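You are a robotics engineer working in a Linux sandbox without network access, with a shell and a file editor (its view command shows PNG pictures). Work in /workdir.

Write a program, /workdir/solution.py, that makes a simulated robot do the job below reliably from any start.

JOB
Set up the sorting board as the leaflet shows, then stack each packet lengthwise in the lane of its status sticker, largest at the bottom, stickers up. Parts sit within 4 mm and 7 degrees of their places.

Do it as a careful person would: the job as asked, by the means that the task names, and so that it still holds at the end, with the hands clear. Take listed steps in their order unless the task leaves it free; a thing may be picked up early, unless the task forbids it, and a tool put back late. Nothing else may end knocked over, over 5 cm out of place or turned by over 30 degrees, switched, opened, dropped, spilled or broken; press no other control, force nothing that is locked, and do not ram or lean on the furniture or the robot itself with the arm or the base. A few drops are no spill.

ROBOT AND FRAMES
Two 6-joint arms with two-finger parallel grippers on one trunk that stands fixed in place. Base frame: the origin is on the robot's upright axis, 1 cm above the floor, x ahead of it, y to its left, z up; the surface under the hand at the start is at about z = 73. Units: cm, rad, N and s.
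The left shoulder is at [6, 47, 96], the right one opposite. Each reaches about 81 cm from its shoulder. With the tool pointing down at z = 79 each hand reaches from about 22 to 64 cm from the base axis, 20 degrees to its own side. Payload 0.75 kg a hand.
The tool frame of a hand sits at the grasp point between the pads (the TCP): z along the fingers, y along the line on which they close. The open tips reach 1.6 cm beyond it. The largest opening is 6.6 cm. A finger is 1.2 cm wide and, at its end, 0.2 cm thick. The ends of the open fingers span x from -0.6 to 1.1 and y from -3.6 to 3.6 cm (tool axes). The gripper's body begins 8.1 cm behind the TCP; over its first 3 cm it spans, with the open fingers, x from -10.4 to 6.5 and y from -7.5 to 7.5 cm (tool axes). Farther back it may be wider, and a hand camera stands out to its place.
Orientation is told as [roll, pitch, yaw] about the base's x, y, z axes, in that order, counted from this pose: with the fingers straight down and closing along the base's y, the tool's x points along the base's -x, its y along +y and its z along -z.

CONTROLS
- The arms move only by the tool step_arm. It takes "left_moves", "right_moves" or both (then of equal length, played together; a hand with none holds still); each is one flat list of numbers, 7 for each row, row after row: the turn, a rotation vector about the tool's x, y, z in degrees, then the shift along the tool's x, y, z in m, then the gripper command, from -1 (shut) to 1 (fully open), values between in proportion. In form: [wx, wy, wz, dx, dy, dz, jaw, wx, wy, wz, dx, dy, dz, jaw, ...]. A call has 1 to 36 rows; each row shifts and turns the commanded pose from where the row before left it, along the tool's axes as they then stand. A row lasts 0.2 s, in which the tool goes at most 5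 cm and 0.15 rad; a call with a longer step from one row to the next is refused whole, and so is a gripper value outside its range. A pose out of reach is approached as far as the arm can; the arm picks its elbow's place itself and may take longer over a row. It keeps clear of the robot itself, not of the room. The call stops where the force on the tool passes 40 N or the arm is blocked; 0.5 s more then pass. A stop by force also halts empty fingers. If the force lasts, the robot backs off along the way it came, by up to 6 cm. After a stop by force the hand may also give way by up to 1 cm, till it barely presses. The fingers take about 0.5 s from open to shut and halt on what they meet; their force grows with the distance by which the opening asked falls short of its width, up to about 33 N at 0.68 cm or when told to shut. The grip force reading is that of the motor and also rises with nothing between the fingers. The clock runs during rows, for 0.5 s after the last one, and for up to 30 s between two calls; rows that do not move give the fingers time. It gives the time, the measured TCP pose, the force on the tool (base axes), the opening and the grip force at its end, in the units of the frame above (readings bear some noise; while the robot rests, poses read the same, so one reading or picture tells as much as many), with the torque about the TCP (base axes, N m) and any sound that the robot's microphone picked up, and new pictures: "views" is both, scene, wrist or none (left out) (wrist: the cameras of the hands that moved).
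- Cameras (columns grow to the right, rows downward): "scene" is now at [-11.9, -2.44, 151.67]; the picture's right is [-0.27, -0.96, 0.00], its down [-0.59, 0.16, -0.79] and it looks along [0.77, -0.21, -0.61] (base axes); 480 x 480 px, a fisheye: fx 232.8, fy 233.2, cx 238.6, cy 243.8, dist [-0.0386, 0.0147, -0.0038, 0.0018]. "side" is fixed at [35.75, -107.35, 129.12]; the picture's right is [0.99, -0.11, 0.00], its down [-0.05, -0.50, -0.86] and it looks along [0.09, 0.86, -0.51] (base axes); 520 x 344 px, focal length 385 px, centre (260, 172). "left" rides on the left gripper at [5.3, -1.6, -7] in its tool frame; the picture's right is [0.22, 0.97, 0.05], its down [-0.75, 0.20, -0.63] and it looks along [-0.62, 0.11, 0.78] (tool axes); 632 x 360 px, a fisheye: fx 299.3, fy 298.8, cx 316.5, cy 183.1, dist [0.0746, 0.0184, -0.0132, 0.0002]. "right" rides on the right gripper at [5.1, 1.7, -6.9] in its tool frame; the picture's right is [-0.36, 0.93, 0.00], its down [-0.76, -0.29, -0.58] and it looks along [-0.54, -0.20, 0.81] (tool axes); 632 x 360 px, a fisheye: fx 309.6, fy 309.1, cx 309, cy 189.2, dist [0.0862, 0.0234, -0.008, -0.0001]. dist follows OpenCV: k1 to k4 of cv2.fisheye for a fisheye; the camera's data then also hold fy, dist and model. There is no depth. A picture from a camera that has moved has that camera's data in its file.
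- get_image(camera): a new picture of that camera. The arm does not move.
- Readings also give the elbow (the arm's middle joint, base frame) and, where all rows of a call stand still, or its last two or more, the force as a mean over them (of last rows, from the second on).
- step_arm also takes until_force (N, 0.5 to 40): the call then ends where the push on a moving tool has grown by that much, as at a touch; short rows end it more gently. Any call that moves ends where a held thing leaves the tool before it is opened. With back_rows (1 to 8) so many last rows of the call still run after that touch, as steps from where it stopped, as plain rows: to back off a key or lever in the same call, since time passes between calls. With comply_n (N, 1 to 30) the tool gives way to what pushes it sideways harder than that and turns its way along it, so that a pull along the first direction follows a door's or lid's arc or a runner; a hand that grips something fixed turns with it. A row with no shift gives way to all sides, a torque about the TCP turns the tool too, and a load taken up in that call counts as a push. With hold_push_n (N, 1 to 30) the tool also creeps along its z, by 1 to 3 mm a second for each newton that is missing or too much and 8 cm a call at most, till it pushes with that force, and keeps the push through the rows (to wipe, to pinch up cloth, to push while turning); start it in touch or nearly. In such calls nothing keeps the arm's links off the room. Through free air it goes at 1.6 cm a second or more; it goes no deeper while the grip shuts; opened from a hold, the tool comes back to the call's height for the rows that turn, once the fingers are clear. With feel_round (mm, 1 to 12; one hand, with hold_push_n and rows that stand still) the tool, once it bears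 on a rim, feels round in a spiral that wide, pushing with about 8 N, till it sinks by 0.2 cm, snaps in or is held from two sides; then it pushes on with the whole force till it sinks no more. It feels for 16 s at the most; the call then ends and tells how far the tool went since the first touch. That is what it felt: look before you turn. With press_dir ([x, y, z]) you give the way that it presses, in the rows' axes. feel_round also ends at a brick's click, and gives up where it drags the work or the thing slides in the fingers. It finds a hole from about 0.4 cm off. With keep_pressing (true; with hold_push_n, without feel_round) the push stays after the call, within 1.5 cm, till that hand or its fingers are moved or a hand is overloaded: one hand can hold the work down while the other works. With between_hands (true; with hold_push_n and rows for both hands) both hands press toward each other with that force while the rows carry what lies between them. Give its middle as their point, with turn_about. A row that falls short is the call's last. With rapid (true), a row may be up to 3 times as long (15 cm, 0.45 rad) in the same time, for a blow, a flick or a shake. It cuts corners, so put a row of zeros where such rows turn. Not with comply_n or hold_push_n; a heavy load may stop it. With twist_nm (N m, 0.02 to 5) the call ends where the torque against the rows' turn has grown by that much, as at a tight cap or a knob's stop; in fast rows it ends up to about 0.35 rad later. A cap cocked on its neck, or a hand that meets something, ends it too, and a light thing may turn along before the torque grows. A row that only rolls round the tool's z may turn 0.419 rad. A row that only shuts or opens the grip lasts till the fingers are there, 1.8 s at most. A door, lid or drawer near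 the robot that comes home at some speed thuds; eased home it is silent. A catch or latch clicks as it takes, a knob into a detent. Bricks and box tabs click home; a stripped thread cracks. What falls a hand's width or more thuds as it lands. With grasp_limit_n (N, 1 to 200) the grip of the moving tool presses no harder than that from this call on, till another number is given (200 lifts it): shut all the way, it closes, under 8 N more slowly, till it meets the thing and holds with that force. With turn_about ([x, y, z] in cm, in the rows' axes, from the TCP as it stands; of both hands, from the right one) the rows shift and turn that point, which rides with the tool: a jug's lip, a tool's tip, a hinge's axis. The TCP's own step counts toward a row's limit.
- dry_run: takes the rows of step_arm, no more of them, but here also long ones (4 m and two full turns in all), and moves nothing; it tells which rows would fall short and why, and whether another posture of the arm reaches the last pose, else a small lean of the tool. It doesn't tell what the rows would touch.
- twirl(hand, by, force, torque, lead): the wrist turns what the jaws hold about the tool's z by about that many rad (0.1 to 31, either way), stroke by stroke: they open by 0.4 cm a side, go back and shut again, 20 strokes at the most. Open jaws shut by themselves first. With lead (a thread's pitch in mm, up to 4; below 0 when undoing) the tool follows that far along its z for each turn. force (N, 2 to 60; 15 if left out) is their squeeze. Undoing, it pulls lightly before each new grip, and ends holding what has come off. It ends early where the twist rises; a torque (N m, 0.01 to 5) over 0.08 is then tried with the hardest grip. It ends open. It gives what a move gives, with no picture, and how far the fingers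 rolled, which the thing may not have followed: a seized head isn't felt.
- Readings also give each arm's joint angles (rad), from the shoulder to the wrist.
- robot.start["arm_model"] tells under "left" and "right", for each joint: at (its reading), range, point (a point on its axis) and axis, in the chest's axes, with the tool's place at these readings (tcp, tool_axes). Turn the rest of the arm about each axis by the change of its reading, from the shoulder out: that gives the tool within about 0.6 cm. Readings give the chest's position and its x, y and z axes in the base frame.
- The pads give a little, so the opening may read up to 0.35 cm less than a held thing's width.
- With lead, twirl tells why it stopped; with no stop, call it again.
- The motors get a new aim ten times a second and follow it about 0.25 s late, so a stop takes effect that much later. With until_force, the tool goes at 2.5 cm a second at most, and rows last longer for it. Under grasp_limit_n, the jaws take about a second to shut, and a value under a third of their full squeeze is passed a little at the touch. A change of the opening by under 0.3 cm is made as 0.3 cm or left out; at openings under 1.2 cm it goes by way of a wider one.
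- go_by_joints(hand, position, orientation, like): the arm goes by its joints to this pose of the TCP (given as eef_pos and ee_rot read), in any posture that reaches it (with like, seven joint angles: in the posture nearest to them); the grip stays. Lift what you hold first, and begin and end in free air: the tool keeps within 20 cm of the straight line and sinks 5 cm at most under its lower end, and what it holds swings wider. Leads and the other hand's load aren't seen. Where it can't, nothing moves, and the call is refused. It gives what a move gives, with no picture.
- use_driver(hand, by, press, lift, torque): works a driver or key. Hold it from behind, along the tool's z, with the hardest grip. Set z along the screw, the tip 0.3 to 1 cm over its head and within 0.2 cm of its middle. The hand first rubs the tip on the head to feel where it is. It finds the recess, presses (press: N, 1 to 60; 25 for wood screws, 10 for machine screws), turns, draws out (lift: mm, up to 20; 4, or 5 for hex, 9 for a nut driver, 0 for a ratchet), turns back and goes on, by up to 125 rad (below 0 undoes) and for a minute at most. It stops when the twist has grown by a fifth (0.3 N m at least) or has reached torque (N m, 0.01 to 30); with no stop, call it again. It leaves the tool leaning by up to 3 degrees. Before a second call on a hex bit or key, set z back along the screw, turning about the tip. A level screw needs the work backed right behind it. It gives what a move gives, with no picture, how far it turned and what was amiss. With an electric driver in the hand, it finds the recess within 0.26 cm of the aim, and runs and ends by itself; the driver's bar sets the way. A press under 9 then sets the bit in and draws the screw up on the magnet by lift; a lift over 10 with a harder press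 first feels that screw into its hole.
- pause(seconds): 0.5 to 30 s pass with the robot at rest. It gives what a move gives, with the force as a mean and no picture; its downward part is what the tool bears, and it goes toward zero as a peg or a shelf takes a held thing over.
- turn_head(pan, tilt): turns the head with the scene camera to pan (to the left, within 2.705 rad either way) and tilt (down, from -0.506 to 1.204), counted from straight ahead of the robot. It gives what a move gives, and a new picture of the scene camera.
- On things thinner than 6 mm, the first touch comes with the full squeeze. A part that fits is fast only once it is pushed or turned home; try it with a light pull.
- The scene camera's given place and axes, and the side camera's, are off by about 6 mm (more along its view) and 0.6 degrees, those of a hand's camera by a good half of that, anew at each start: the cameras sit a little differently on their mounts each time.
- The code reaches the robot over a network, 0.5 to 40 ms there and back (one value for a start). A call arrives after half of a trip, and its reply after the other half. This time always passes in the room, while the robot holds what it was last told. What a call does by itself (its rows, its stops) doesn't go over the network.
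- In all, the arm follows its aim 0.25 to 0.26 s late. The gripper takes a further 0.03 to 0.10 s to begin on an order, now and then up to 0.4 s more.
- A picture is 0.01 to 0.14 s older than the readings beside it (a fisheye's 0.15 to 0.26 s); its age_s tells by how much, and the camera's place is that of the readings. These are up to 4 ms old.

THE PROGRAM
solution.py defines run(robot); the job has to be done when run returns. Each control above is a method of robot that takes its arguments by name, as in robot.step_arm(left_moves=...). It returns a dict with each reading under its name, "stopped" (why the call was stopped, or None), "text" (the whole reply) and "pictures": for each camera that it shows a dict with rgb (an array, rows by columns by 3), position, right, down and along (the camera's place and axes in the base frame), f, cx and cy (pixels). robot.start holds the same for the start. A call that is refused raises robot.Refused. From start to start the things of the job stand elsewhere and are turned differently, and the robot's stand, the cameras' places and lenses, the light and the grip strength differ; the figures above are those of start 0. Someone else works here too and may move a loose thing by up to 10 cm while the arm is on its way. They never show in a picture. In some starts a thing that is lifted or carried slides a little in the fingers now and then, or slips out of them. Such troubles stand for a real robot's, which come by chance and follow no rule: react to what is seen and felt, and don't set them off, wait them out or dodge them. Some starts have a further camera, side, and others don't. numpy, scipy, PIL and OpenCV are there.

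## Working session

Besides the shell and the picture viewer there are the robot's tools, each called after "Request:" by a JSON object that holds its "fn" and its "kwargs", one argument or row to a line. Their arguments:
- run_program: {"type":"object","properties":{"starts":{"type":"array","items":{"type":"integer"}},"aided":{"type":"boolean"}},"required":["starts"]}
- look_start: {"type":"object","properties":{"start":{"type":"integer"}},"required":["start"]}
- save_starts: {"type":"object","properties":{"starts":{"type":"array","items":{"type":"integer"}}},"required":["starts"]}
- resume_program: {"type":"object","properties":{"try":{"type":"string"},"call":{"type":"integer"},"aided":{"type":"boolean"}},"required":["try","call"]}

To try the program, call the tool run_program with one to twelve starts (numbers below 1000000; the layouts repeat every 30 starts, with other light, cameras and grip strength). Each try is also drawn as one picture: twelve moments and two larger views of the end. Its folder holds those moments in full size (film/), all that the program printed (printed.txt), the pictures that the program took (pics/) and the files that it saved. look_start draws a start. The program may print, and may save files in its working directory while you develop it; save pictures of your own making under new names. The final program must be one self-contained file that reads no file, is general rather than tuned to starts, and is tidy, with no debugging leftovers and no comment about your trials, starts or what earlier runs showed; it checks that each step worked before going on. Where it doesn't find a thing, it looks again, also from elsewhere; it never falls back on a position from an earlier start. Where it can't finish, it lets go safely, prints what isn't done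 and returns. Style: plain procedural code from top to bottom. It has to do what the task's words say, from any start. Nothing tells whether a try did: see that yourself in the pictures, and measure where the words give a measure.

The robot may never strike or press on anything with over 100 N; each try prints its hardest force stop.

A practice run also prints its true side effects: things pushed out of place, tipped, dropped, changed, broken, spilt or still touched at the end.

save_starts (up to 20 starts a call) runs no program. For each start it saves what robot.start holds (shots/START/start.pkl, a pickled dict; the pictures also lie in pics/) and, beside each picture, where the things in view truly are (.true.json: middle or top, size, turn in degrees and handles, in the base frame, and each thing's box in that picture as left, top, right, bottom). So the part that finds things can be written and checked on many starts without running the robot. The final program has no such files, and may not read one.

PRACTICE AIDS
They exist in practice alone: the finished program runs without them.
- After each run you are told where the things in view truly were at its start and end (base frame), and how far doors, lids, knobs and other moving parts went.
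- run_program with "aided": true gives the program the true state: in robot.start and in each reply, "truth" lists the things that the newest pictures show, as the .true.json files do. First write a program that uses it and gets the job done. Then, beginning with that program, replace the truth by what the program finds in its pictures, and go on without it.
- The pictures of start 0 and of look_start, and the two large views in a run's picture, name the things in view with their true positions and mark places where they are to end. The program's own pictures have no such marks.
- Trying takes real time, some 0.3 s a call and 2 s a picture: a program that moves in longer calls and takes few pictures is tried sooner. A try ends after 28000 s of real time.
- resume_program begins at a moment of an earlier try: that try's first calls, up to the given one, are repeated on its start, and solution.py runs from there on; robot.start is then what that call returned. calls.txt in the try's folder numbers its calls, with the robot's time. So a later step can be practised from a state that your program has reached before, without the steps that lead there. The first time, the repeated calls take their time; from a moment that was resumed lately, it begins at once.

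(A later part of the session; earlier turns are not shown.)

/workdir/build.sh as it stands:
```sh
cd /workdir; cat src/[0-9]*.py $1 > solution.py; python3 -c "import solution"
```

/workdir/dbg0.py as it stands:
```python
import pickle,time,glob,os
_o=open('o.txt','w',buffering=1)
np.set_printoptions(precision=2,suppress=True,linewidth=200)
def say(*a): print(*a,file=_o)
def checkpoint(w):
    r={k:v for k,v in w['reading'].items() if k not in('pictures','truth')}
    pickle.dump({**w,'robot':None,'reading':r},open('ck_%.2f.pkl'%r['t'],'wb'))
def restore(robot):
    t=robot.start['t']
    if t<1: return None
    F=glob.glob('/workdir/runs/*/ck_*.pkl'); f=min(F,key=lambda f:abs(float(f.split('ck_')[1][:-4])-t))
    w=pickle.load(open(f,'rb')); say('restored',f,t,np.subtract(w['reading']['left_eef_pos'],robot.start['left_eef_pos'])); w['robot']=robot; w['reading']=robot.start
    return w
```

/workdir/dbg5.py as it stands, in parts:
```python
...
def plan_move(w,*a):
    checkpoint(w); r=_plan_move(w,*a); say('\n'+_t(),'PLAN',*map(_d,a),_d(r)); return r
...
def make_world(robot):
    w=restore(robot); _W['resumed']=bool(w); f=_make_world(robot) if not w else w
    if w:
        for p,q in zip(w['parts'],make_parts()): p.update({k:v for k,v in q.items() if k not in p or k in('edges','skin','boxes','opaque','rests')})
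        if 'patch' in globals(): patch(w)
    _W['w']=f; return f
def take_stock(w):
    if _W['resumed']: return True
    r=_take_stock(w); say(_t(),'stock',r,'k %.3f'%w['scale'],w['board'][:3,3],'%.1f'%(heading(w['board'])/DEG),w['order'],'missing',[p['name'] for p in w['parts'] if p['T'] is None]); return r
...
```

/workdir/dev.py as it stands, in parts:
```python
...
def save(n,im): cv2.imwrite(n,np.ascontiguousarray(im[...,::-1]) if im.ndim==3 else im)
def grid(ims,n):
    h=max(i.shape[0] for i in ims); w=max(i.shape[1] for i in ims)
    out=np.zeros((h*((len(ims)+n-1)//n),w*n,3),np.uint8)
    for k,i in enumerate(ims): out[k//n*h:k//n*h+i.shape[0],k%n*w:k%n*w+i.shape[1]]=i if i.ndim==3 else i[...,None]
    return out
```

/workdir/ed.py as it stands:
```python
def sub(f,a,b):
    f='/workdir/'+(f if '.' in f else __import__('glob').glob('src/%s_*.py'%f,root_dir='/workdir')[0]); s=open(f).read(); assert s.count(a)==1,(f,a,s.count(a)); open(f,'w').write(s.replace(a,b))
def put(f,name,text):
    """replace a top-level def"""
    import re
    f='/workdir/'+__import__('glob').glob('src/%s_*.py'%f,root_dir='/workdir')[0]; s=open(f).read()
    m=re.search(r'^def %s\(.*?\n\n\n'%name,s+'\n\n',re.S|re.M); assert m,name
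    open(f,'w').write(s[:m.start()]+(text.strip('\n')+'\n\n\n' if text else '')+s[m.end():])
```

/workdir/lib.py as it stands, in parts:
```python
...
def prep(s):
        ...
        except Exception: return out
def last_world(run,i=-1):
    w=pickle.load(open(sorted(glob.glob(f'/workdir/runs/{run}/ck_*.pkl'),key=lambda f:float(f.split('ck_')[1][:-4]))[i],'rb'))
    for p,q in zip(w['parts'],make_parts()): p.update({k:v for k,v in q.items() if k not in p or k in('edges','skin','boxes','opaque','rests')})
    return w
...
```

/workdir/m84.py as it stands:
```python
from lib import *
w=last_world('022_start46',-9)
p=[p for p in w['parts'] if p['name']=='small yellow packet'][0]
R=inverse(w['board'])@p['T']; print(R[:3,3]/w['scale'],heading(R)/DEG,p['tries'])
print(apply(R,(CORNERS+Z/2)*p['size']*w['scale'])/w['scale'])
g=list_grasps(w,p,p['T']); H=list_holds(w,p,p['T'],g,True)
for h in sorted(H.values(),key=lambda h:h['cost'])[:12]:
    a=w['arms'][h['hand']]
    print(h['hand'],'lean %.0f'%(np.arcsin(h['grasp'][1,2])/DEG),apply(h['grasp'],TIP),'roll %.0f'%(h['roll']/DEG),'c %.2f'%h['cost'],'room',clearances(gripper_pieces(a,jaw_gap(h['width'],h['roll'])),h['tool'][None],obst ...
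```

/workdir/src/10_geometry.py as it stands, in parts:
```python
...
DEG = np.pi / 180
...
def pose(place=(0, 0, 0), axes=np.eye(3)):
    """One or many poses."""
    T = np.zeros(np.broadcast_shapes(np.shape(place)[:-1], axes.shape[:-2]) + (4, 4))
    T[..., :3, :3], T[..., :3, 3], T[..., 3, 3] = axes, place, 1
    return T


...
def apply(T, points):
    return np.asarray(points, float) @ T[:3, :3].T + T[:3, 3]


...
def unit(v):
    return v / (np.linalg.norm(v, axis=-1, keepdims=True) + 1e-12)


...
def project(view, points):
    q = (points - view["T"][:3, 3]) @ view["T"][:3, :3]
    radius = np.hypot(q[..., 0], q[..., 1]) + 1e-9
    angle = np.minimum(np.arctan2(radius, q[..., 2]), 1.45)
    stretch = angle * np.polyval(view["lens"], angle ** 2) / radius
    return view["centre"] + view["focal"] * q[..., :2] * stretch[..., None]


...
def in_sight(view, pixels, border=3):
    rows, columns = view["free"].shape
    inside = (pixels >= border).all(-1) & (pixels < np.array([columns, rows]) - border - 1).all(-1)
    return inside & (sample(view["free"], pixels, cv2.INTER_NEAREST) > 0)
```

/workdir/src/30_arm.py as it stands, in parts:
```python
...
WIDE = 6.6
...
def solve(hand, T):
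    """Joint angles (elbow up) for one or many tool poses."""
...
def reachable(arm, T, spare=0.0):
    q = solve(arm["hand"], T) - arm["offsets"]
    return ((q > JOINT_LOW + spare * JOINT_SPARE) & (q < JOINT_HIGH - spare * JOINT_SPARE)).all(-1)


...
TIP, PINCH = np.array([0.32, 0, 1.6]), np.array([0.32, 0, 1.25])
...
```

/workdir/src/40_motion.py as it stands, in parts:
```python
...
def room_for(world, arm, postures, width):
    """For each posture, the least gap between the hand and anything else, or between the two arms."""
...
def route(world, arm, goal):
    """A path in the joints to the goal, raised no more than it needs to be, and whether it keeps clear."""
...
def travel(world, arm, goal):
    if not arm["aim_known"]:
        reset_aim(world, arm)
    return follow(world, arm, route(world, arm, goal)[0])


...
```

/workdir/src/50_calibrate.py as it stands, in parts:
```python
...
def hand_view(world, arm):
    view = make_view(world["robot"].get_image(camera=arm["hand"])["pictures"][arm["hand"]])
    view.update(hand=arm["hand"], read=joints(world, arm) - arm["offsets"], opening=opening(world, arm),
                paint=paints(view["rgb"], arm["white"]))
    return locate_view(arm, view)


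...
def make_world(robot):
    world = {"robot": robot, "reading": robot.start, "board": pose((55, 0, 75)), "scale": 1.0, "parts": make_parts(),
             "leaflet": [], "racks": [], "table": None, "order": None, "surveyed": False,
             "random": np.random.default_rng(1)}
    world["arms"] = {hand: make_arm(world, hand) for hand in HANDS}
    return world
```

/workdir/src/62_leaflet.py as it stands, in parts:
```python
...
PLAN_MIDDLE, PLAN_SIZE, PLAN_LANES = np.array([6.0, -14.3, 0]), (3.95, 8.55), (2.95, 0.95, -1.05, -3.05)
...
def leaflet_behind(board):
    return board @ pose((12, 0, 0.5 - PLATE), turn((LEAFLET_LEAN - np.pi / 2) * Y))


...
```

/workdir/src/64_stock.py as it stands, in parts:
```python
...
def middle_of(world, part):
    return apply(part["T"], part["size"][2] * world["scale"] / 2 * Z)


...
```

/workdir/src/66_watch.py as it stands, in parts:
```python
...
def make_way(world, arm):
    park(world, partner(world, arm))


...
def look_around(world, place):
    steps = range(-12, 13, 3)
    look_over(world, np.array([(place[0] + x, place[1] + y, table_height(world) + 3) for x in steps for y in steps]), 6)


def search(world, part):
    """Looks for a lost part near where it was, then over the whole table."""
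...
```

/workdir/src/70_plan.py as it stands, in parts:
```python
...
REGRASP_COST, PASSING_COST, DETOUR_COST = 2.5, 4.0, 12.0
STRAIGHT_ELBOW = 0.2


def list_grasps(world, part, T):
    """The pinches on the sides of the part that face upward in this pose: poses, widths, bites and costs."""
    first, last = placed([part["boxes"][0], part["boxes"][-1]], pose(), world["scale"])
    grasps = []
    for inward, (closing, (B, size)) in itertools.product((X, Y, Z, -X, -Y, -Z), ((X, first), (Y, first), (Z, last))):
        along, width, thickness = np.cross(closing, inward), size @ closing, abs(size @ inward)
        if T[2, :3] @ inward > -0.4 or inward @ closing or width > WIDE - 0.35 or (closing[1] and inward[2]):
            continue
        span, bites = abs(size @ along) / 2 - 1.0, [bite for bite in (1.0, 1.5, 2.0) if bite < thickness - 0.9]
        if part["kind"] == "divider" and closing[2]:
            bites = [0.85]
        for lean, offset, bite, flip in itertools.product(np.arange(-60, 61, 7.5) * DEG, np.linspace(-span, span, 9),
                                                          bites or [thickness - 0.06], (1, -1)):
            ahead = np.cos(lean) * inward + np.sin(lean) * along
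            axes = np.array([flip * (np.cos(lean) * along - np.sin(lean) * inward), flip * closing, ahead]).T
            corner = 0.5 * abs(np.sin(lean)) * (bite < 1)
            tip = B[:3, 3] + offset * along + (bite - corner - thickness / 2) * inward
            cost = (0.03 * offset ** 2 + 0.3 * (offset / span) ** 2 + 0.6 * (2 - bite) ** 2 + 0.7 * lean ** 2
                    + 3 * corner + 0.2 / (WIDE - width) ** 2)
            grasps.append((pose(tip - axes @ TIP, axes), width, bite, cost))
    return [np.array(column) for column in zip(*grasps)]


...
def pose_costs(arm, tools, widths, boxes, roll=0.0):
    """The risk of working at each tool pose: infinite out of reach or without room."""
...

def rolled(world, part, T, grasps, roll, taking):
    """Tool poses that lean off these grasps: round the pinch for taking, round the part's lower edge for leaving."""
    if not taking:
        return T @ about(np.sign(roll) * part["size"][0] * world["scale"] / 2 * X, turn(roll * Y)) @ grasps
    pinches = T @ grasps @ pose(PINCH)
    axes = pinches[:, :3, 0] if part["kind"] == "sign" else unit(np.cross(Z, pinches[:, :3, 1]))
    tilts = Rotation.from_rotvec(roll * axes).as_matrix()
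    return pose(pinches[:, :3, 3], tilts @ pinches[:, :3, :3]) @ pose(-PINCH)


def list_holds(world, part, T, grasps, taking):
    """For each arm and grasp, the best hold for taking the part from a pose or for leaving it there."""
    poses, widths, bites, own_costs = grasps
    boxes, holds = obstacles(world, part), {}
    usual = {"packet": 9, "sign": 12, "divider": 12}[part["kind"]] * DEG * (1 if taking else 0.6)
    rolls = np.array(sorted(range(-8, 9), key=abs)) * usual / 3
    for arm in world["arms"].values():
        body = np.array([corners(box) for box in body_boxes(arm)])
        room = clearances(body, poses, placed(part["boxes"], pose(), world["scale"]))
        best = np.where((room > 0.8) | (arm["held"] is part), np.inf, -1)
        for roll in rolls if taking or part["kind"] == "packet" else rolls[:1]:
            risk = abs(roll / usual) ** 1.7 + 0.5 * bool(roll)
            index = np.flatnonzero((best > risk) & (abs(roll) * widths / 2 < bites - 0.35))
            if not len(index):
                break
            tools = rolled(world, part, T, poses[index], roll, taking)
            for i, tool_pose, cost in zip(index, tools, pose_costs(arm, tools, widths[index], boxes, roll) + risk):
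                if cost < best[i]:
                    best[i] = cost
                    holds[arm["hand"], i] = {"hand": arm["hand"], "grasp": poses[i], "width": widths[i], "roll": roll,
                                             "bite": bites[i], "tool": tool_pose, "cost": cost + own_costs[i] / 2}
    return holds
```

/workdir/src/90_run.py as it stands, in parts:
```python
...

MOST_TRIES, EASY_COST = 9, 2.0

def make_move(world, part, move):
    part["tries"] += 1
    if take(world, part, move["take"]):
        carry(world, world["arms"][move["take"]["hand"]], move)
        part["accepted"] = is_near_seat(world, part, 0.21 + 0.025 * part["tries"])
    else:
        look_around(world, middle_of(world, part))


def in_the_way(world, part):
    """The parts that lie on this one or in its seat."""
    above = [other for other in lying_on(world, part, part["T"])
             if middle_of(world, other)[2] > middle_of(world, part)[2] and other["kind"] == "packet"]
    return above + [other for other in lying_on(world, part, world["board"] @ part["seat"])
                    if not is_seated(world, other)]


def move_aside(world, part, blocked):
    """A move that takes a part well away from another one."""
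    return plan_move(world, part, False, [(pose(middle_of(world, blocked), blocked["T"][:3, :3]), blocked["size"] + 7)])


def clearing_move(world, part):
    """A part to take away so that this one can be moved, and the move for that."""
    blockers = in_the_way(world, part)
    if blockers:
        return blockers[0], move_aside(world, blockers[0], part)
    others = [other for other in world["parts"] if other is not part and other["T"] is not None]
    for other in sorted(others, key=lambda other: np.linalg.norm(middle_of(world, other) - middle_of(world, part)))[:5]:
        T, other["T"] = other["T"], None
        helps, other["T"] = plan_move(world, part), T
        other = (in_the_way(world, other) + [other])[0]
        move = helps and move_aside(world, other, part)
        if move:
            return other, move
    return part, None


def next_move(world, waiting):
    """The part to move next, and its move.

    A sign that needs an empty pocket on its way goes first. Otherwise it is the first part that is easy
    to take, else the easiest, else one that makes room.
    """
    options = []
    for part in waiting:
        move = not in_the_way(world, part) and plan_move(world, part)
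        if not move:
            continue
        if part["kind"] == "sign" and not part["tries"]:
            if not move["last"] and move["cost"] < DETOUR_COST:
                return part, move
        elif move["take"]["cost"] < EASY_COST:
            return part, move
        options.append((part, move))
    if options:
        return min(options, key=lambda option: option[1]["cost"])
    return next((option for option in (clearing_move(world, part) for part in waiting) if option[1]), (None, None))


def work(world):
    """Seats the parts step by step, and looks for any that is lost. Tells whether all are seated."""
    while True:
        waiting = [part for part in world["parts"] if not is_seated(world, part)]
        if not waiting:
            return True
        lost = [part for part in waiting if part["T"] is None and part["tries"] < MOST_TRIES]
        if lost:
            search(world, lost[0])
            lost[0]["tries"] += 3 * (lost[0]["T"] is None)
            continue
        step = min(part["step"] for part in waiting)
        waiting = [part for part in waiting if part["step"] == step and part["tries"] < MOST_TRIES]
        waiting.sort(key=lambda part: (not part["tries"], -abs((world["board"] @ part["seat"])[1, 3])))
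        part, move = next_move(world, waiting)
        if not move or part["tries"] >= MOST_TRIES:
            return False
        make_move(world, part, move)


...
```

View /workdir/v/a.png

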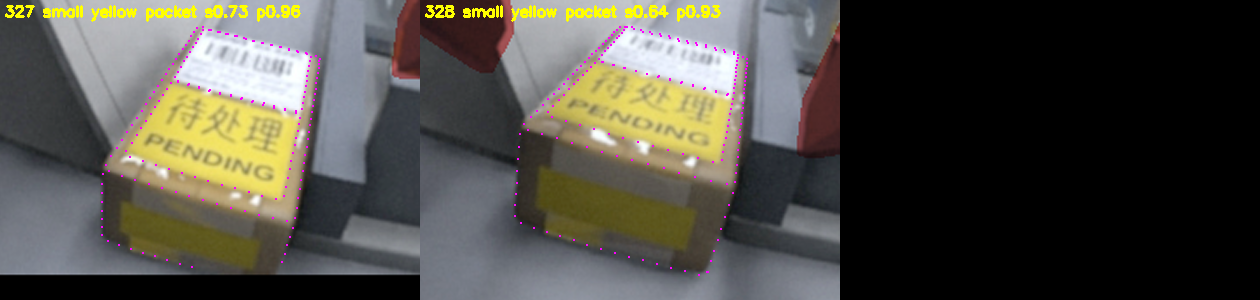

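View /workdir/runs/022_start46/film.png

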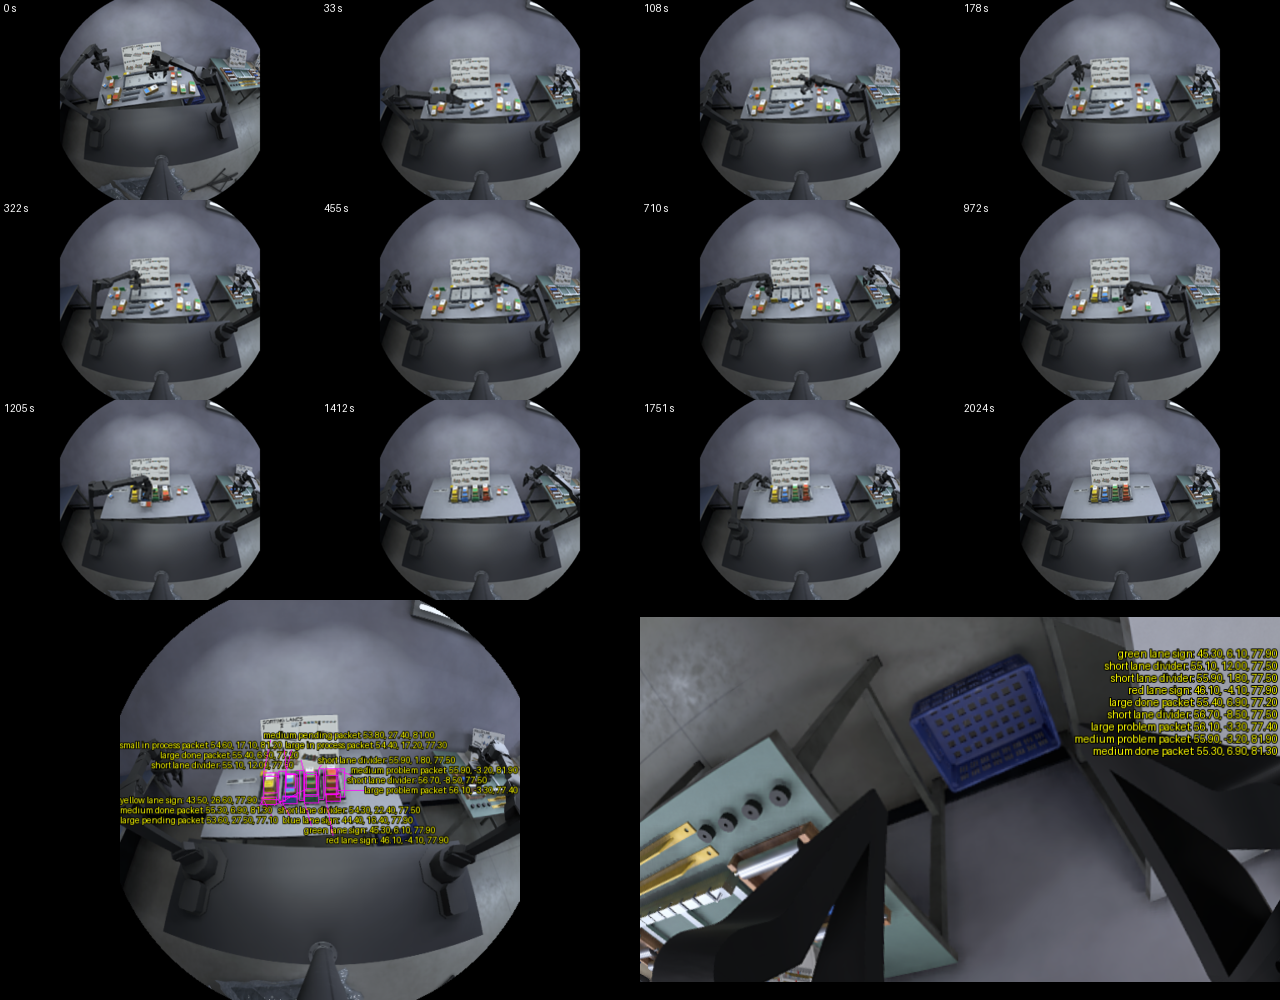

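```bash
cd /workdir && cat > m85.py <<'E'
import re,glob,sys
rows=[]
for f in sorted(glob.glob('runs/0[12]*/o.txt')):
    if int(f[5:8])<16: continue
    L=open(f).read().split('\n'); cur=None
    for l in L:
        m=re.search(r'> take (.*?) ([lr]\[l.*c([\d.]+)\])',l)
        if m: cur=[f[5:-6],m.group(1).replace(' packet',''),m.group(2),float(m.group(3)),'']
        elif cur and '= False' in l and not cur[4]: cur[4]=' '.join(l.split()[2:4])
        if cur and '  take = ' in l: rows.append(cur+[l.split()[-1]]); cur=None
print(len(rows))
for r in sorted(rows,key=lambda r:-r[3]):
    if (r[3]>2.6 or r[5]=='False') and not (r[0].endswith('46') and r[1]=='small yellow'): print(*[re.sub(' +',' ',str(x)) for x in r[:3]],r[4],r[5])
E
python3 m85.py
```

```text
775
020_start68 yellow sign r[l-38 tip[0. 2.3 5.1] r28 c6.7]  True
020_start73 green sign l[l-45 tip[0. 1. 4.4] r-28 c6.5]  True
019_start73 green sign l[l-45 tip[0. 1.5 4.4] r-28 c6.3] glide left True
017_start43 green sign l[l-30 tip[0. 2. 4.4] r-30 c6.1]  True
020_start68 red sign r[l15 tip[ 0. -1.2 4.6] r28 c5.5]  True
018_start73 green sign l[l30 tip[ 0. -2. 4.4] r-32 c5.4] glide left True
018_start68 medium red l[l-15 tip[ 0. -4.3 3.2] r12 c5.0]  True
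017_start38 yellow sign r[l0 tip[0. 0. 4.6] r-30 c4.9] confirm yellow False
017_start38 red sign r[l7 tip[0. 0. 4.1] r30 c4.9] take = False
020_start93 yellow sign l[l22 tip[0. 0.6 3.9] r-24 c4.8]  True
019_start93 yellow sign l[l30 tip[0. 0.6 4.4] r-24 c4.6]  True
018_start37 blue sign r[l7 tip[-0.1 -2.3 3. ] r0 c4.5] glide right True
018_start37 blue sign r[l-7 tip[0.1 2.3 3. ] r0 c4.4]  True
018_start68 red sign r[l-7 tip[0. 0. 4.1] r32 c4.3] glide right True
019_start51 blue sign l[l-30 tip[0. 1.6 4.3] r20 c4.3]  True
016_start33 yellow sign l[l-15 tip[0. 1.7 4.4] r22 c4.1]  True
020_start51 blue sign l[l30 tip[ 0. -0.5 4.3] r20 c4.1]  True
017_start63 yellow sign l[l15 tip[ 0. -1.1 4.4] r22 c4.0]  True
019_start73 red sign l[l45 tip[ 0. -1.5 3.9] r-20 c4.0]  True
019_start78 green sign l[l38 tip[ 0. -2.1 3.6] r-20 c4.0]  True
020_start78 green sign l[l-38 tip[0. 1.6 4.1] r-20 c4.0]  True
020_start73 red sign l[l-38 tip[0. 0.5 3.9] r20 c3.9]  True
022_start48 green sign l[l-38 tip[0. 1.6 4.1] r-20 c3.9]  True
017_start38 yellow sign r[l0 tip[0. 0. 4.1] r-22 c3.8]  True
018_start51 blue sign l[l-30 tip[0. 0.5 4.3] r-27 c3.8] glide left True
018_start93 yellow sign l[l15 tip[0. 0. 4.4] r-27 c3.8]  True
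018_start73 red sign l[l-38 tip[0. 0.5 3.9] r-27 c3.7]  True
018_start68 yellow sign r[l-7 tip[0. 0. 4.1] r27 c3.6]  True
019_start73 green sign l[l-0 tip[0. 0. 3.2] r0 c3.6]  True
019_start78 yellow sign l[l-15 tip[0. 0. 3.6] r20 c3.5]  True
019_start93 red sign l[l30 tip[0. 0. 3.9] r20 c3.5] glide left True
020_start58 blue sign l[l22 tip[0. 0. 3.6] r20 c3.5]  True
020_start78 yellow sign l[l-15 tip[0. 0. 3.6] r20 c3.5]  True
020_start93 red sign l[l30 tip[0. 0. 3.9] r20 c3.5]  True
022_start48 yellow sign l[l22 tip[0. 0. 3.6] r20 c3.5]  True
017_start43 red sign l[l30 tip[ 0. -1.5 3.9] r-22 c3.4]  True
017_start35 medium green l[l22 tip[ 0. -3.9 2.7] r4 c3.3]  True
017_start63 red sign l[l-30 tip[0. 0. 3.9] r-22 c3.2]  True
020_start58 yellow sign l[l-22 tip[0. 0.5 4.1] r16 c3.0]  True
018_start68 blue sign l[l38 tip[ 0. -1.2 4.6] r21 c2.9]  True
020_start68 blue sign l[l-45 tip[0. 1.8 4.1] r-16 c2.9]  True
017_start38 blue sign l[l38 tip[ 0. -2.3 4.6] r-15 c2.8] settle left False
021_start40 green sign l[l-38 tip[0. 0.5 4.2] r-16 c2.8]  True
017_start38 blue sign l[l38 tip[ 0. -1.2 4.6] r-15 c2.7]  True
018_start93 red sign l[l22 tip[0. 0. 3.9] r21 c2.7] glide left True
019_start51 yellow sign l[l22 tip[0. 0. 3.8] r16 c2.7]  True
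020_start51 yellow sign l[l22 tip[0. 0. 3.8] r16 c2.7]  True
019_start93 green sign r[l15 tip[0. 0. 3.9] r-12 c2.2] settle right False
016_start31 large yellow l[l7 tip[ 0. -1.4 3. ] r0 c0.4] confirm large False
017_start38 yellow sign r[l-38 tip[0. 1.8 4.6] r0 c0.4] confirm yellow False
018_start68 large red l[l-7 tip[0. 0. 3.] r0 c0.3] confirm large False
021_start41 large red r[l7 tip[0. 0. 3.5] r0 c0.3] confirm large False
017_start35 yellow sign r[l-22 tip[0. 0. 4.] r0 c0.2] confirm yellow False
017_start36 small red r[l0 tip[0. 0. 1.8] r0 c0.2] confirm small False
017_start43 yellow sign r[l22 tip[0. 0. 3.4] r0 c0.2] confirm yellow False
017_start43 yellow sign r[l22 tip[0. 0. 3.4] r0 c0.2] confirm yellow False
017_start43 yellow sign r[l22 tip[0. 0. 3.4] r0 c0.2] confirm yellow False
017_start43 yellow sign r[l22 tip[0. 0. 3.4] r0 c0.2] confirm yellow False
017_start43 yellow sign r[l22 tip[0. 0. 3.4] r0 c0.2] confirm yellow False
017_start43 yellow sign r[l22 tip[0. 0. 3.4] r0 c0.2] confirm yellow False
022_start52 medium red r[l7 tip[0. 0. 1.9] r0 c0.2] confirm medium False
016_start32 large green l[l-7 tip[0. 0. 2.3] r0 c0.1] confirm large False
021_start39 medium red l[l-7 tip[0. 0. 2.1] r0 c0.1] confirm medium False
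```

```bash
cd /workdir && cat > e1.py <<'E'
from ed import *
sub('70','''        for lean, offset, bite, flip in itertools.product(np.arange(-60, 61, 7.5) * DEG, np.linspace(-span, span, 9),
                                                          bites or [thickness - 0.06], (1, -1)):
''','''        offsets = [*np.linspace(-span, span, 9), *[-span - 0.4, span + 0.4] * (part["kind"] == "packet")]
        for lean, offset, bite, flip in itertools.product(LEANS, offsets, bites or [thickness - 0.06], (1, -1)):
''')
sub('70','''                    + 3 * corner + 0.2 / (WIDE - width) ** 2)
''','''                    + 3 * corner + 4 * max(abs(offset) - span, 0) + 0.2 / (WIDE - width) ** 2)
''')
sub('70','''STRAIGHT_ELBOW = 0.2
''','''STRAIGHT_ELBOW = 0.2
LEANS = np.arange(-60, 61, 7.5) * DEG
''')
sub('70','''def rolled(world''','''def doubts(world, tools):
    """The added risk of tool poses that are like those in which a grasp has failed."""
    marks = np.array([[*TIP, 1], [*(TIP - 3 * Z), 1]]).T
    return sum(2 * np.exp(-(((tools - failed) @ marks) ** 2).sum((1, 2))) for failed in world["failures"])


def rolled(world''')
sub('70','''            for i, tool_pose, cost in zip(index, tools, pose_costs(arm, tools, widths[index], boxes, roll) + risk):
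''','''            costs = pose_costs(arm, tools, widths[index], boxes, roll) + risk + taking * doubts(world, tools)
            for i, tool_pose, cost in zip(index, tools, costs):
''')
sub('50','''"order": None, "surveyed": False,
''','''"order": None, "surveyed": False, "failures": [],
''')
sub('90','MOST_TRIES, EASY_COST = 9, 2.0','MOST_TRIES, EASY_COST, RISKY_COST = 9, 2.0, 5.5')
sub('90','''    else:
        look_around(world, middle_of(world, part))
''','''    else:
        world["failures"].append(move["take"]["tool"])
        look_around(world, middle_of(world, part))
''')
put('90','clearing_move','''def risk_of(move):
    return move["take"]["cost"] if move else np.inf


def clearing_move(world, part):
    """A part to take away so that this one can be taken with less risk, and the move for that."""
    blockers = in_the_way(world, part)
    if blockers:
        return blockers[0], move_aside(world, blockers[0], part)
    others = [other for other in world["parts"] if other is not part and other["T"] is not None]
    others.sort(key=lambda other: np.linalg.norm(middle_of(world, other) - middle_of(world, part)))
    risk = risk_of(plan_move(world, part))
    for other in others[:5] if risk > RISKY_COST else []:
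        T, other["T"] = other["T"], None
        helps, other["T"] = risk_of(plan_move(world, part)) < risk - EASY_COST, T
        other = (in_the_way(world, other) + [other])[0]
        move = helps and move_aside(world, other, part)
        if move:
            return other, move
    return part, None


def dig_out(world, part):
    """Takes away what hinders a part, and moves the part before that comes back. Tells whether anything was moved."""
    steps = []
    while part["T"] is not None:
        other, move = clearing_move(world, part)
        if not move or other["tries"] >= MOST_TRIES:
            move = steps and not in_the_way(world, part) and plan_move(world, part, min(steps) >= part["step"])
            if move:
                make_move(world, part, move)
            break
        make_move(world, other, move)
        steps.append(other["step"])
    return bool(steps)
''')
put('90','next_move','''def next_move(world, waiting):
    """The part to move next, and its move.

    A sign that needs an empty pocket on its way goes first. Otherwise it is the first part that is easy
    to take, else the easiest.
    """
    options = []
    for part in waiting:
        move = not in_the_way(world, part) and plan_move(world, part)
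        if not move:
            continue
        if part["kind"] == "sign" and not part["tries"]:
            if not move["last"] and move["cost"] < DETOUR_COST:
                return part, move
        elif risk_of(move) < EASY_COST:
            return part, move
        options.append((part, move))
    return min(options, key=lambda option: option[1]["cost"], default=(None, None))
''')
sub('90','''        if not move or part["tries"] >= MOST_TRIES:
            return False
        make_move(world, part, move)
''','''        if risk_of(move) > RISKY_COST and any(dig_out(world, part) for part in waiting):
            continue
        if not move:
            return False
        make_move(world, part, move)
''')
E
python3 e1.py; sed -n '/^def next_move/,/^def inspect/p' src/90_run.py; sed -i "s/^def last_world(run,i=-1):/def last_world(run,i=-1):\n    return {'failures':[],**_last_world(run,i)}\ndef _last_world(run,i=-1):/" lib.py; python3 m84.py; cat m15.py
```

```text
def next_move(world, waiting):
    """The part to move next, and its move.

    A sign that needs an empty pocket on its way goes first. Otherwise it is the first part that is easy
    to take, else the easiest.
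    """
    options = []
    for part in waiting:
        move = not in_the_way(world, part) and plan_move(world, part)
        if not move:
            continue
        if part["kind"] == "sign" and not part["tries"]:
            if not move["last"] and move["cost"] < DETOUR_COST:
                return part, move
        elif risk_of(move) < EASY_COST:
            return part, move
        options.append((part, move))
    return min(options, key=lambda option: option[1]["cost"], default=(None, None))


def work(world):
    """Seats the parts step by step, and looks for any that is lost. Tells whether all are seated."""
    while True:
        waiting = [part for part in world["parts"] if not is_seated(world, part)]
        if not waiting:
            return True
        lost = [part for part in waiting if part["T"] is None and part["tries"] < MOST_TRIES]
        if lost:
            search(world, lost[0])
            lost[0]["tries"] += 3 * (lost[0]["T"] is None)
            continue
        step = min(part["step"] for part in waiting)
        waiting = [part for part in waiting if part["step"] == step and part["tries"] < MOST_TRIES]
        waiting.sort(key=lambda part: (not part["tries"], -abs((world["board"] @ part["seat"])[1, 3])))
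        part, move = next_move(world, waiting)
        if risk_of(move) > RISKY_COST and any(dig_out(world, part) for part in waiting):
            continue
        if not move:
            return False
        make_move(world, part, move)


def inspect(world):
[11.478 19.13  -0.743] 179.8982512169141 1
[[13.634 22.876 -0.721]
 [13.623 22.867  1.879]
 [13.621 15.376 -0.747]
 [13.61  15.367  1.853]
 [ 9.334 22.884 -0.74 ]
 [ 9.323 22.875  1.86 ]
 [ 9.321 15.384 -0.765]
 [ 9.31  15.375  1.835]]
left lean 30 [ 0.    -3.276  1.187] roll 0 c 2.89 room [0.402]
left lean 30 [ 0.    -3.276  1.187] roll 0 c 2.90 room [0.402]
left lean 22 [ 0.    -3.276  1.187] roll 0 c 2.97 room [0.373]
left lean 38 [ 0.    -3.276  1.187] roll 0 c 2.99 room [0.437]
left lean 38 [ 0.    -3.276  1.187] roll 0 c 2.99 room [0.437]
left lean 22 [ 0.    -3.276  1.187] roll 0 c 2.99 room [0.373]
left lean 38 [ 0.    -3.276  1.687] roll 0 c 3.06 room [0.435]
left lean 15 [ 0.    -3.276  1.187] roll 0 c 3.10 room [0.353]
left lean 30 [ 0.    -3.276  1.687] roll 0 c 3.12 room [0.4]
left lean 30 [ 0.    -3.276  1.687] roll 0 c 3.12 room [0.4]
left lean 22 [ 0.    -3.276  1.687] roll 0 c 3.20 room [0.372]
left lean 38 [ 0.    -3.276  1.687] roll 0 c 3.21 room [0.435]
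from lib import *
import sys,os
CN={'done':'green','pending':'yellow','process':'blue','problem':'red'}
def fake(s):
    S=start(s)
    class R: start=S
    w=make_world(R); tr=truth(s)
    B=pickle.load(open('boards.pkl','rb')) if os.path.exists('boards.pkl') else {}
    if s not in B: B[s]=find_board(make_view(S['pictures']['scene']))['T']; pickle.dump(B,open('boards.pkl','wb'))
    d=[t for t in tr if 'divider' in t['name']]; k=d[0]['size'][1]/17.7; th=d[0]['foot_top_z'][0]
    w['scale']=k; w['board']=B[s].copy(); e=np.array(S['pictures']['scene']['position']); w['board'][:3,3]=e+(B[s][:3,3]-e)*(th+PLATE*k-e[2])/(B[s][2,3]-e[2]); w['surveyed']=True; w['order']=COLOURS
    w['leaflet']=placed(LEAFLET_BOXES,leaflet_behind(w['board']),1); N={p['name']:p for p in w['parts']}; n=0
    for t in tr:
        W=t['name'].split(); T=pose((*t['centre'][:2],t['foot_top_z'][0]),turn(Z*t['yaw']*DEG))
        if W[-1]=='divider':
            n+=1
            if n<5: N['divider %d'%n]['T']=T
        elif W[-1]=='sign': N[W[0]+' sign']['T']=T@pose(axes=turn(Z*np.pi/2))
        else: N['%s %s packet'%(W[0],CN[W[-2]])]['T']=T
    return w
def desc(h,T):
    g=h['grasp']; tip=apply(g,TIP); return '%s c%.1f l%.0f s%.1f z%.1f r%.0f'%(h['hand'][0],h['cost'],np.arcsin(g[1,2])/DEG,tip[1],tip[2],h['roll']/DEG)
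if __name__=='__main__':
  for s in range(int(sys.argv[1]),int(sys.argv[2])):
    w=fake(s); k=w['scale']; P=w['parts']; H={c:0 for c in COLOURS}; t0=time.time(); out=[]
    for i,p in enumerate(P[15:]+P[11:15]+P[:11]):
        if p['kind']=='divider': G=pose((0,SLOTS[i]*k,0),turn(-Z*np.pi/2))
        elif p['kind']=='sign': G=pose((POCKET_X*k,LANES[COLOURS.index(p['colour'])]*k,0))
        else: G=pose((0,LANES[COLOURS.index(p['colour'])]*k,H[p['colour']]),turn(-Z*np.pi/2)); H[p['colour']]+=p['size'][2]*k
        G=w['board']@G; gr=list_grasps(w,p,G)
        for tag,T,tk in (('pick',p['T'],True),('place',G,False)):
            if T is None: continue
            hs=list_holds(w,p,T,gr,tk); b=min(hs.values(),key=lambda h:h['cost'],default=None)
            if b is None or b['cost']>3: out.append('%s %s: %s'%(tag,p['name'].replace(' packet',''),desc(b,T) if b else 'NONE'))
        p['T']=G
    print(s,w['board'][:2,3].round(),'%.2f %.0fs'%(k,time.time()-t0),' | '.join(out),flush=True)
```

```bash
cd /workdir && cat m76.py; python3 m76.py 02; python3 m76.py 01 | tail -12; cat m83.py
```

```text
from lib import *
import sys
from scipy.optimize import least_squares
N=['large green','large red','large blue','large yellow','medium yellow','medium red','medium green','small blue']; A=[]
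for l in open('truth.txt'):
    run,*v=l.split()
    if not run.startswith(tuple(sys.argv[1:])): continue
    P=np.array(v,float).reshape(-1,2); D=P[:4][np.argsort(-P[:4,1])]; S=P[4:8]
    try: w=last_world(run); k0=w['scale']
    except Exception: w=None; k0=None
    loc=lambda x,Q:(Q-x[:2])@turn(x[2]*Z)[:2,:2]
    f=lambda x:np.r_[((loc(x,D)-x[3]*np.c_[[0]*4,SLOTS])/[.14,.045]).ravel(),((loc(x,S)-x[3]*np.c_[[POCKET_X]*4,LANES])/[.055,.06]).ravel(),(x[3]-k0)/.002 if k0 else 0]
    x=least_squares(f,[55,0,0,1]).x
    E=np.array([loc(x,q)-x[3]*np.array([0,LANES[COLOURS.index(n.split()[1])]]) for n,q in zip(N,P[8:])])*10
    print(run,'k %.3f'%x[3],' '.join('%.1f,%.1f'%tuple(e) for e in E),'div',(loc(x,D)[:,0]*10).round(1),'max %.1f'%np.nanmax(np.linalg.norm(E,axis=1)))
    if w: M=np.array([[(inverse(w['board'])@p['T']-p['seat'])[:2,3]*10 for p in w['parts'] if p['name']==n+' packet' and p['T'] is not None] or [[np.nan]*2] for n in N])[:,0]; M[np.abs(M)>9]=np.nan; A.append(np.c_[E,M,M-E])
if A: A=np.concatenate(A); print('true, own, diff: mean',np.nanmean(A,0).round(2),'sd',np.nanstd(A,0).round(2))
021_start39 k 1.037 -0.4,1.8 -3.0,-0.6 -1.0,-0.6 -0.4,-0.1 1.6,-0.2 -0.9,1.3 -0.5,-0.2 0.2,1.3 div [ 1.3  0.8  0.3 -0.3] max 3.1
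021_start40 k 0.975 -1.6,-1.2 0.2,-0.2 -0.6,-1.0 0.3,0.3 -0.6,-0.9 -0.7,-1.3 -1.6,-1.2 -2.7,-0.2 div [0.9 0.7 0.8 0.6] max 2.7
021_start41 k 1.035 0.4,-0.1 0.8,-0.7 -2.1,-0.5 -1.5,0.0 -0.5,-1.0 0.8,-0.7 -0.6,-1.1 -2.1,-1.5 div [-0.3  0.2 -1.4  0.1] max 2.6
021_start42 k 1.005 0.2,-0.1 -2.1,0.5 -0.5,1.4 0.7,-0.1 -2.2,1.0 -2.0,1.5 -1.8,1.0 -2.5,0.5 div [ 0.1 -0.2  0.6 -0.7] max 2.6
021_start44 k 0.954 -1.1,1.3 0.9,0.6 -1.2,-1.1 -0.2,0.5 0.8,0.5 2.0,1.6 0.9,1.2 -0.1,0.9 div [ 1.3 -0.7 -0.6  0.4] max 2.5
021_start45 k 0.946 -0.9,-1.2 -0.3,-0.8 0.5,-0.6 -0.1,-0.9 -0.1,-0.9 -1.1,1.2 -1.8,-0.1 nan,nan div [ 0.8  0.4 -1.  -0.5] max 1.8
022_start46 k 1.032 -0.2,-0.3 -1.7,0.7 -1.6,-0.0 -1.1,0.1 0.8,-1.1 -3.6,1.9 -1.2,-0.2 0.3,-1.2 div [ 1.7  1.   0.5 -0. ] max 4.1
022_start47 k 0.925 1.4,1.2 0.0,0.6 -1.4,0.9 -3.1,0.5 -0.1,-1.6 -0.0,-0.4 1.4,1.2 -1.4,0.9 div [0.3 1.  0.7 0.3] max 3.1
022_start48 k 0.962 -1.1,0.1 0.8,-0.0 -1.9,-0.7 -1.0,0.7 1.0,0.9 -0.0,-1.1 -0.2,1.2 -1.9,-0.7 div [ 1.1  0.9  0.9 -1.2] max 2.1
022_start49 k 0.951 0.3,0.5 -0.7,0.3 0.3,0.7 -0.6,-0.2 -0.5,-1.2 1.3,0.4 0.3,0.5 -2.6,-0.5 div [ 0.9 -0.2 -0.2  0.8] max 2.7
022_start50 k 1.010 1.0,0.7 -2.7,-0.1 0.7,1.8 -1.7,-2.0 -0.6,-0.0 0.3,-0.3 -1.0,-0.2 -1.3,0.9 div [ 1.   0.3 -1.4  1.9] max 2.7
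022_start52 k 0.973 -0.3,-1.2 0.5,-0.5 -1.5,1.1 -2.1,-0.6 -1.2,0.5 0.5,-0.5 0.7,-1.1 -1.5,1.1 div [-0.4 -0.3  0.5  0.4] max 2.2
true, own, diff: mean [-0.6   0.03 -0.28  0.02  0.3  -0.01] sd [1.18 0.9  1.2  1.02 0.59 0.76]
import re,glob,sys,numpy as np
np.set_printoptions(precision=2,suppress=True,linewidth=170)
A=[]
for d in sorted(sum((glob.glob('runs/%s*'%a) for a in sys.argv[1:]),[])):
    L=open(d+'/o.txt').read().split('\n'); num=lambda l:np.array(re.search(r'mm \[(.*?)\]',l).group(1).split(),float)
    for i,l in enumerate(L):
        if ' settle ' in l: s=num(l); calls=int(re.search(r'calls (\d+)',l).group(1))
        m=re.search(r'lower = (.)\[l(-?\d+) tip\[(.*?)\] r(-?\d+)',l)
        if m: h=[m.group(1)=='l',float(m.group(2)),*map(float,m.group(3).split()),float(m.group(4))]
        m=re.search(r'confirm (\w+) \w+ packet = True seat',l)
        if m and 'deliver = True' in L[i+1] and np.abs(num(l)).max()<8: A.append(np.r_[num(l),s,h,'lms'.index(m.group(1)[0]),calls])
A=np.array(A); print(len(A),'err mean',A[:,:3].mean(0),'sd',A[:,:3].std(0),'settle sd',A[:,3:6].std(0),'calls',np.bincount(A[:,-1].astype(int)))
D=A[:,:2]-A[:,3:5]
for name,col,edges in (('lean',7,[-90,0,20,34,42,90]),('roll',11,[-30,-5,-1,1,5,30]),('size',12,[0,1,2,3]),('z',5,[-5,-1,0,1,5]),('hand',6,[0,1,2]),('offset',9,[-7,-2,-.5,.5,2,7]),('calls',13,[0,1,2,3,9])):
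    print(name,'; '.join('%d: %s+-%s'%(m.sum(),D[m].mean(0),D[m].std(0)) for a,b in zip(edges,edges[1:]) for m in [(A[:,col]>=a)&(A[:,col]<b)] if m.sum()>2))
```

View /workdir/start0/pics/000_side.png

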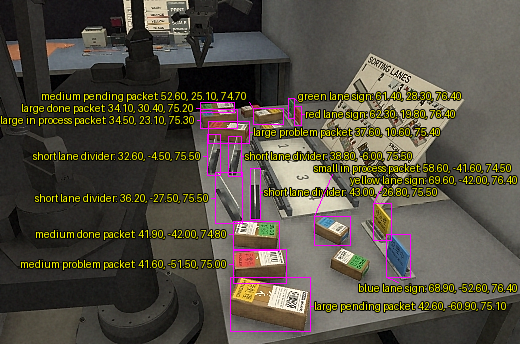

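```bash
cd /workdir && ls -t v | head -60 | tr '\n' ' '; grep -l -i "leaf" m*.py | tr '\n' ' '; ls runs | tr '\n' ' '; du -sh runs
```

```text
a.png b.png c.png m13.py m15.py m17.py m57.py m61.py m62.py m63.py 002_start1 004_start0 005_start1 005_start14 005_start5 006_start3 006_start6 007_start2 007_start8 008_start4 008_start6 009_start0 010_start0 011_start0 012_start0 013_start0 013_start1 014_start0 014_start3 015_start3 016_start30 016_start31 016_start32 016_start33 017_start34 017_start35 017_start36 017_start38 017_start43 017_start63 018_start37 018_start51 018_start68 018_start73 018_start78 018_start93 019_start51 019_start73 019_start78 019_start93 020_start51 020_start58 020_start68 020_start73 020_start78 020_start93 021_start39 021_start40 021_start41 021_start42 021_start44 021_start45 022_start46 022_start47 022_start48 022_start49 022_start50 022_start52 5.9G	runs
```

```bash
cd /workdir && cat m61.py; echo ------; cat m62.py; echo -----; cat m63.py; df -h /workdir | tail -1
```

```text
from lib import *
import sys
run=sys.argv[1]; w=last_world(run,0); V=[pic_view(w,f) for f in pic_files(run)[:45]]
sheet=leaflet_behind(w['board']); ims=[]
for v in V:
    c=unit(v['T'][:3,3]-apply(sheet,PLAN_MIDDLE))@sheet[:3,2]
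    if c>.45:
        im,ok=plane(v,sheet,-2,14,-32,4,.1); 
        if ok.mean()>.3:
            r=read_plan(v,sheet); print(v['file'],'%.2f %.2f'%(c,ok.mean()),r); im=np.ascontiguousarray((im*(0.4+.6*ok[...,None])).astype(np.uint8)); cv2.putText(im,v['file'],(4,16),0,.5,(255,0,0),2); ims.append(im)
save('v/a.png',grid(ims,3))
------
from lib import *
import sys
ims=[]
for d in sorted(glob.glob('runs/01[678]*')):
    run=d[5:]; w=last_world(run,0); B,size=w['leaflet'][0]; F=inverse(w['board'])@B@pose((-size[0]/2,0,size[2]/2))
    print(run,'k %.3f'%w['scale'],'leaf %.3f'%(size[0]/28.3),F[:3,3].round(1),'%.1f'%(np.arctan2(-F[0,1],F[1,1])/DEG))
    if run[-2:] in('78','68','73','30'):
        v=make_view({**json.load(open(sorted(glob.glob(d+'/pics/*scene.json'))[-1])),'rgb':cv2.imread(sorted(glob.glob(d+'/pics/*scene.png'))[-1])[:,:,::-1]})
        ims.append(plane(v,leaflet_behind(w['board']),-6,36,-30,30,.1)[0].astype(np.uint8))
save('v/a.png',grid(ims,2))
-----
from lib import *
import sys
for d in sorted(glob.glob('runs/'+sys.argv[1])):
    run=d[5:]; w=last_world(run,0); n=int(open(d+'/o.txt').readline().split()[1][1:]); n=sum('get_image' in l for l in open(d+'/calls.txt').readlines()[:n])-1
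    V=[pic_view(w,f) for f in pic_files(run)[:n]]; t0=time.time(); print(run[4:],end=' '); read_leaflet(w,V)
print(time.time()-t0)
/dev/vda        252G  7.8G   74G  10% /
```

```bash
cd /workdir && ls runs/00*/log.pkl; cat > m86.py <<'E'
from lib import *
for s in (2,8,4,6):
    try: L,w,V=prep(s)
    except Exception as e: print(s,e); continue
    sheet=leaflet_behind(w['board']); c=apply(sheet,PLAN_MIDDLE)
    print(s,[(round(np.linalg.norm(v['T'][:3,3]-c)),round(unit(v['T'][:3,3]-c)@sheet[:3,2],2),bool(in_sight(v,project(v,c[None]))[0])) for v in L['leaf']])
E
python3 m86.py; ls runs/002_start1 runs/004_start0 runs/004_start0/pics runs/002_start1/pics | tr '\n' ' '
```

```text
runs/004_start0/log.pkl
runs/005_start1/log.pkl
runs/005_start14/log.pkl
runs/005_start5/log.pkl
runs/006_start3/log.pkl
runs/006_start6/log.pkl
runs/007_start2/log.pkl
runs/007_start8/log.pkl
runs/008_start4/log.pkl
runs/008_start6/log.pkl
2 [(30, np.float64(0.96), True), (32, np.float64(0.96), True)]
8 [(30, np.float64(0.94), True), (33, np.float64(0.95), True)]
4 [(29, np.float64(0.98), True), (32, np.float64(0.97), True)]
6 [(30, np.float64(0.95), True), (33, np.float64(0.96), True)]
runs/002_start1: pics  runs/002_start1/pics: 000_left.json 000_left.png 000_right.json 000_right.png 000_scene.json 000_scene.png 000_side.json 000_side.png  runs/004_start0: calls.txt film film.png log.pkl pics printed.txt solution.py  runs/004_start0/pics: 000_left.json 000_left.png 000_right.json 000_right.png 000_scene.json 000_scene.png 000_side.json 000_side.png 001_right.json 001_right.png 002_side.json 002_side.png 014_right.json 014_right.png 015_side.json 015_side.png 016_right.json 016_right.png 018_right.json 018_right.png 019_right.json 019_right.png 020_right.json 020_right.png 021_right.json 021_right.png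 023_side.json 023_side.png 024_right.json 024_right.png 025_right.json 025_right.png 026_right.json 026_right.png 028_right.json 028_right.png 029_right.json 029_right.png 030_side.json 030_side.png 033_scene.json 033_scene.png 
```

```bash
cd /workdir && cat > m86.py <<'E'
from lib import *
ims=[cv2.resize(cv2.imread(f)[:,:,::-1],None,fx=.5,fy=.5) for f in sorted(glob.glob('runs/004_start0/pics/*right.png'))[1:]]
save('v/a.png',grid(ims,4))
E
python3 m86.py
```

```text
(no output)
```

View /workdir/v/a.png

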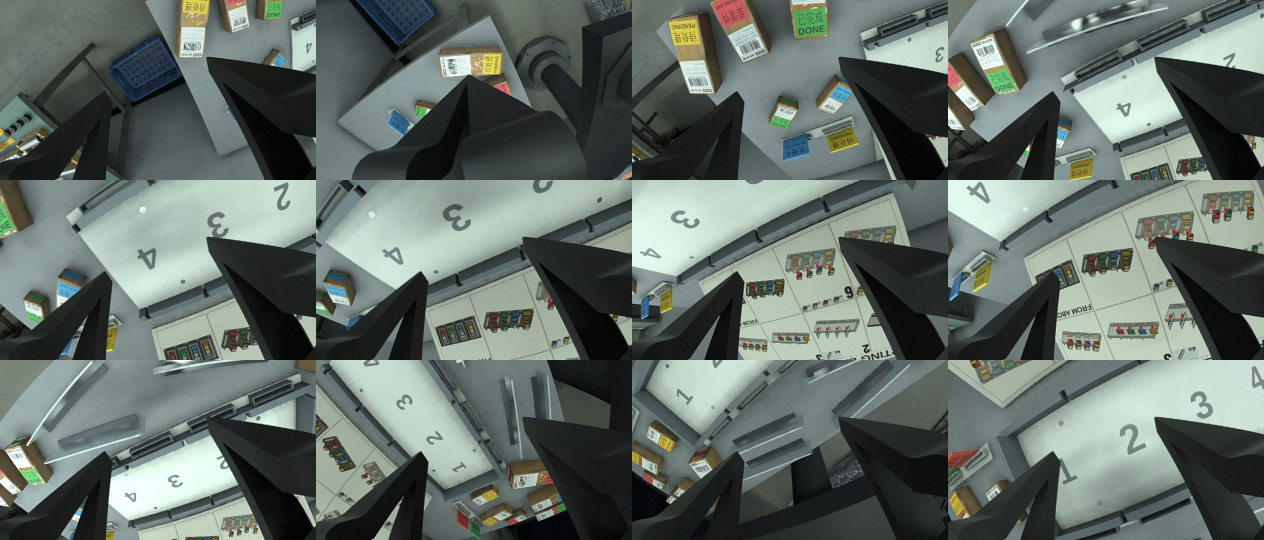

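```bash
cd /workdir && head -1 runs/022_start49/o.txt; head -1 runs/022_start47/o.txt; ls runs/022_start49/ck_* | sort -t_ -k3 -n | head -2; sed -n 98,108p runs/022_start49/calls.txt | cut -c1-100
sed -i "s/^        if 'patch' in globals(): patch(w)/        w.setdefault('failures',[])\n        if 'patch' in globals(): patch(w)/" dbg5.py
cat > dbg8.py <<'E'

def do_job(w):
    take_stock(w)
    B,size=w['leaflet'][0]; k=size[0]/28.3; F=B@pose((-size[0]/2,0,size[2]/2-0.2*k)); out=[]; rnd=w['random']
    for hand,spots in (('right',[(6,-14.3)]*3+[(6,-12.3),(6,-16.3),(6,-4.8),(6,-4.8)]),('left',[(6,4.8),(6,14.3),(15,-14.3)])):
        arm=w['arms'][hand]; make_way(w,arm)
        for x,y in spots:
            c=apply(F,k*np.array([x,y,0])); n=60000
            eye=c+unit(F[:3,2]+rnd.normal(size=(n,3))*0.2)*rnd.uniform(8,15,(n,1))
            axes=Rotation.random(n,rnd).as_matrix(); P=pose(eye-axes@arm['camera'][:3,3],axes)
            d=np.einsum('nij,ni->nj',axes,unit(c-eye)); P=P[(d@unit(np.array([-0.25,-0.1*np.sign(arm['camera'][1,3]),0.95]))>0.96)]
            P=P[reachable(arm,P,1)]
            if not len(P): say('none'); continue
            P=P[:300]; P=P[room_for(w,arm,solve(hand,P),WIDE)>1.8]
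            P=sorted(P,key=lambda T:np.linalg.norm((T@arm['camera'])[:3,3]-c))
            for T in P[:6]:
                if route(w,arm,T)[1]:
                    travel(w,arm,T); v=hand_view(w,arm); out.append(v); say(x,y,np.linalg.norm(v['T'][:3,3]-c)); break
    pickle.dump({'F':F,'k':k,'views':out},open('leaf.pkl','wb'))
E
sh build.sh "dbg0.py dbg5.py dbg8.py"
```

```text
 276.2 #104 stock True k 0.950 [51.04 -6.35 74.67] -3.4 ['yellow', 'blue', 'green', 'red'] missing []
 282.0 #103 stock True k 0.926 [ 56.07 -11.33  75.38] 2.6 ['yellow', 'blue', 'green', 'red'] missing []
runs/022_start49/ck_276.20.pkl
runs/022_start49/ck_358.00.pkl
98 264.5 s get_image
99 267.5 s step_arm
100 267.5 s get_image
101 270.8 s step_arm
102 270.9 s get_image
103 276.2 s step_arm
104 276.2 s get_image
105 309.4 s step_arm
106 309.4 s get_image
107 311.4 s step_arm
108 311.5 s get_image
```

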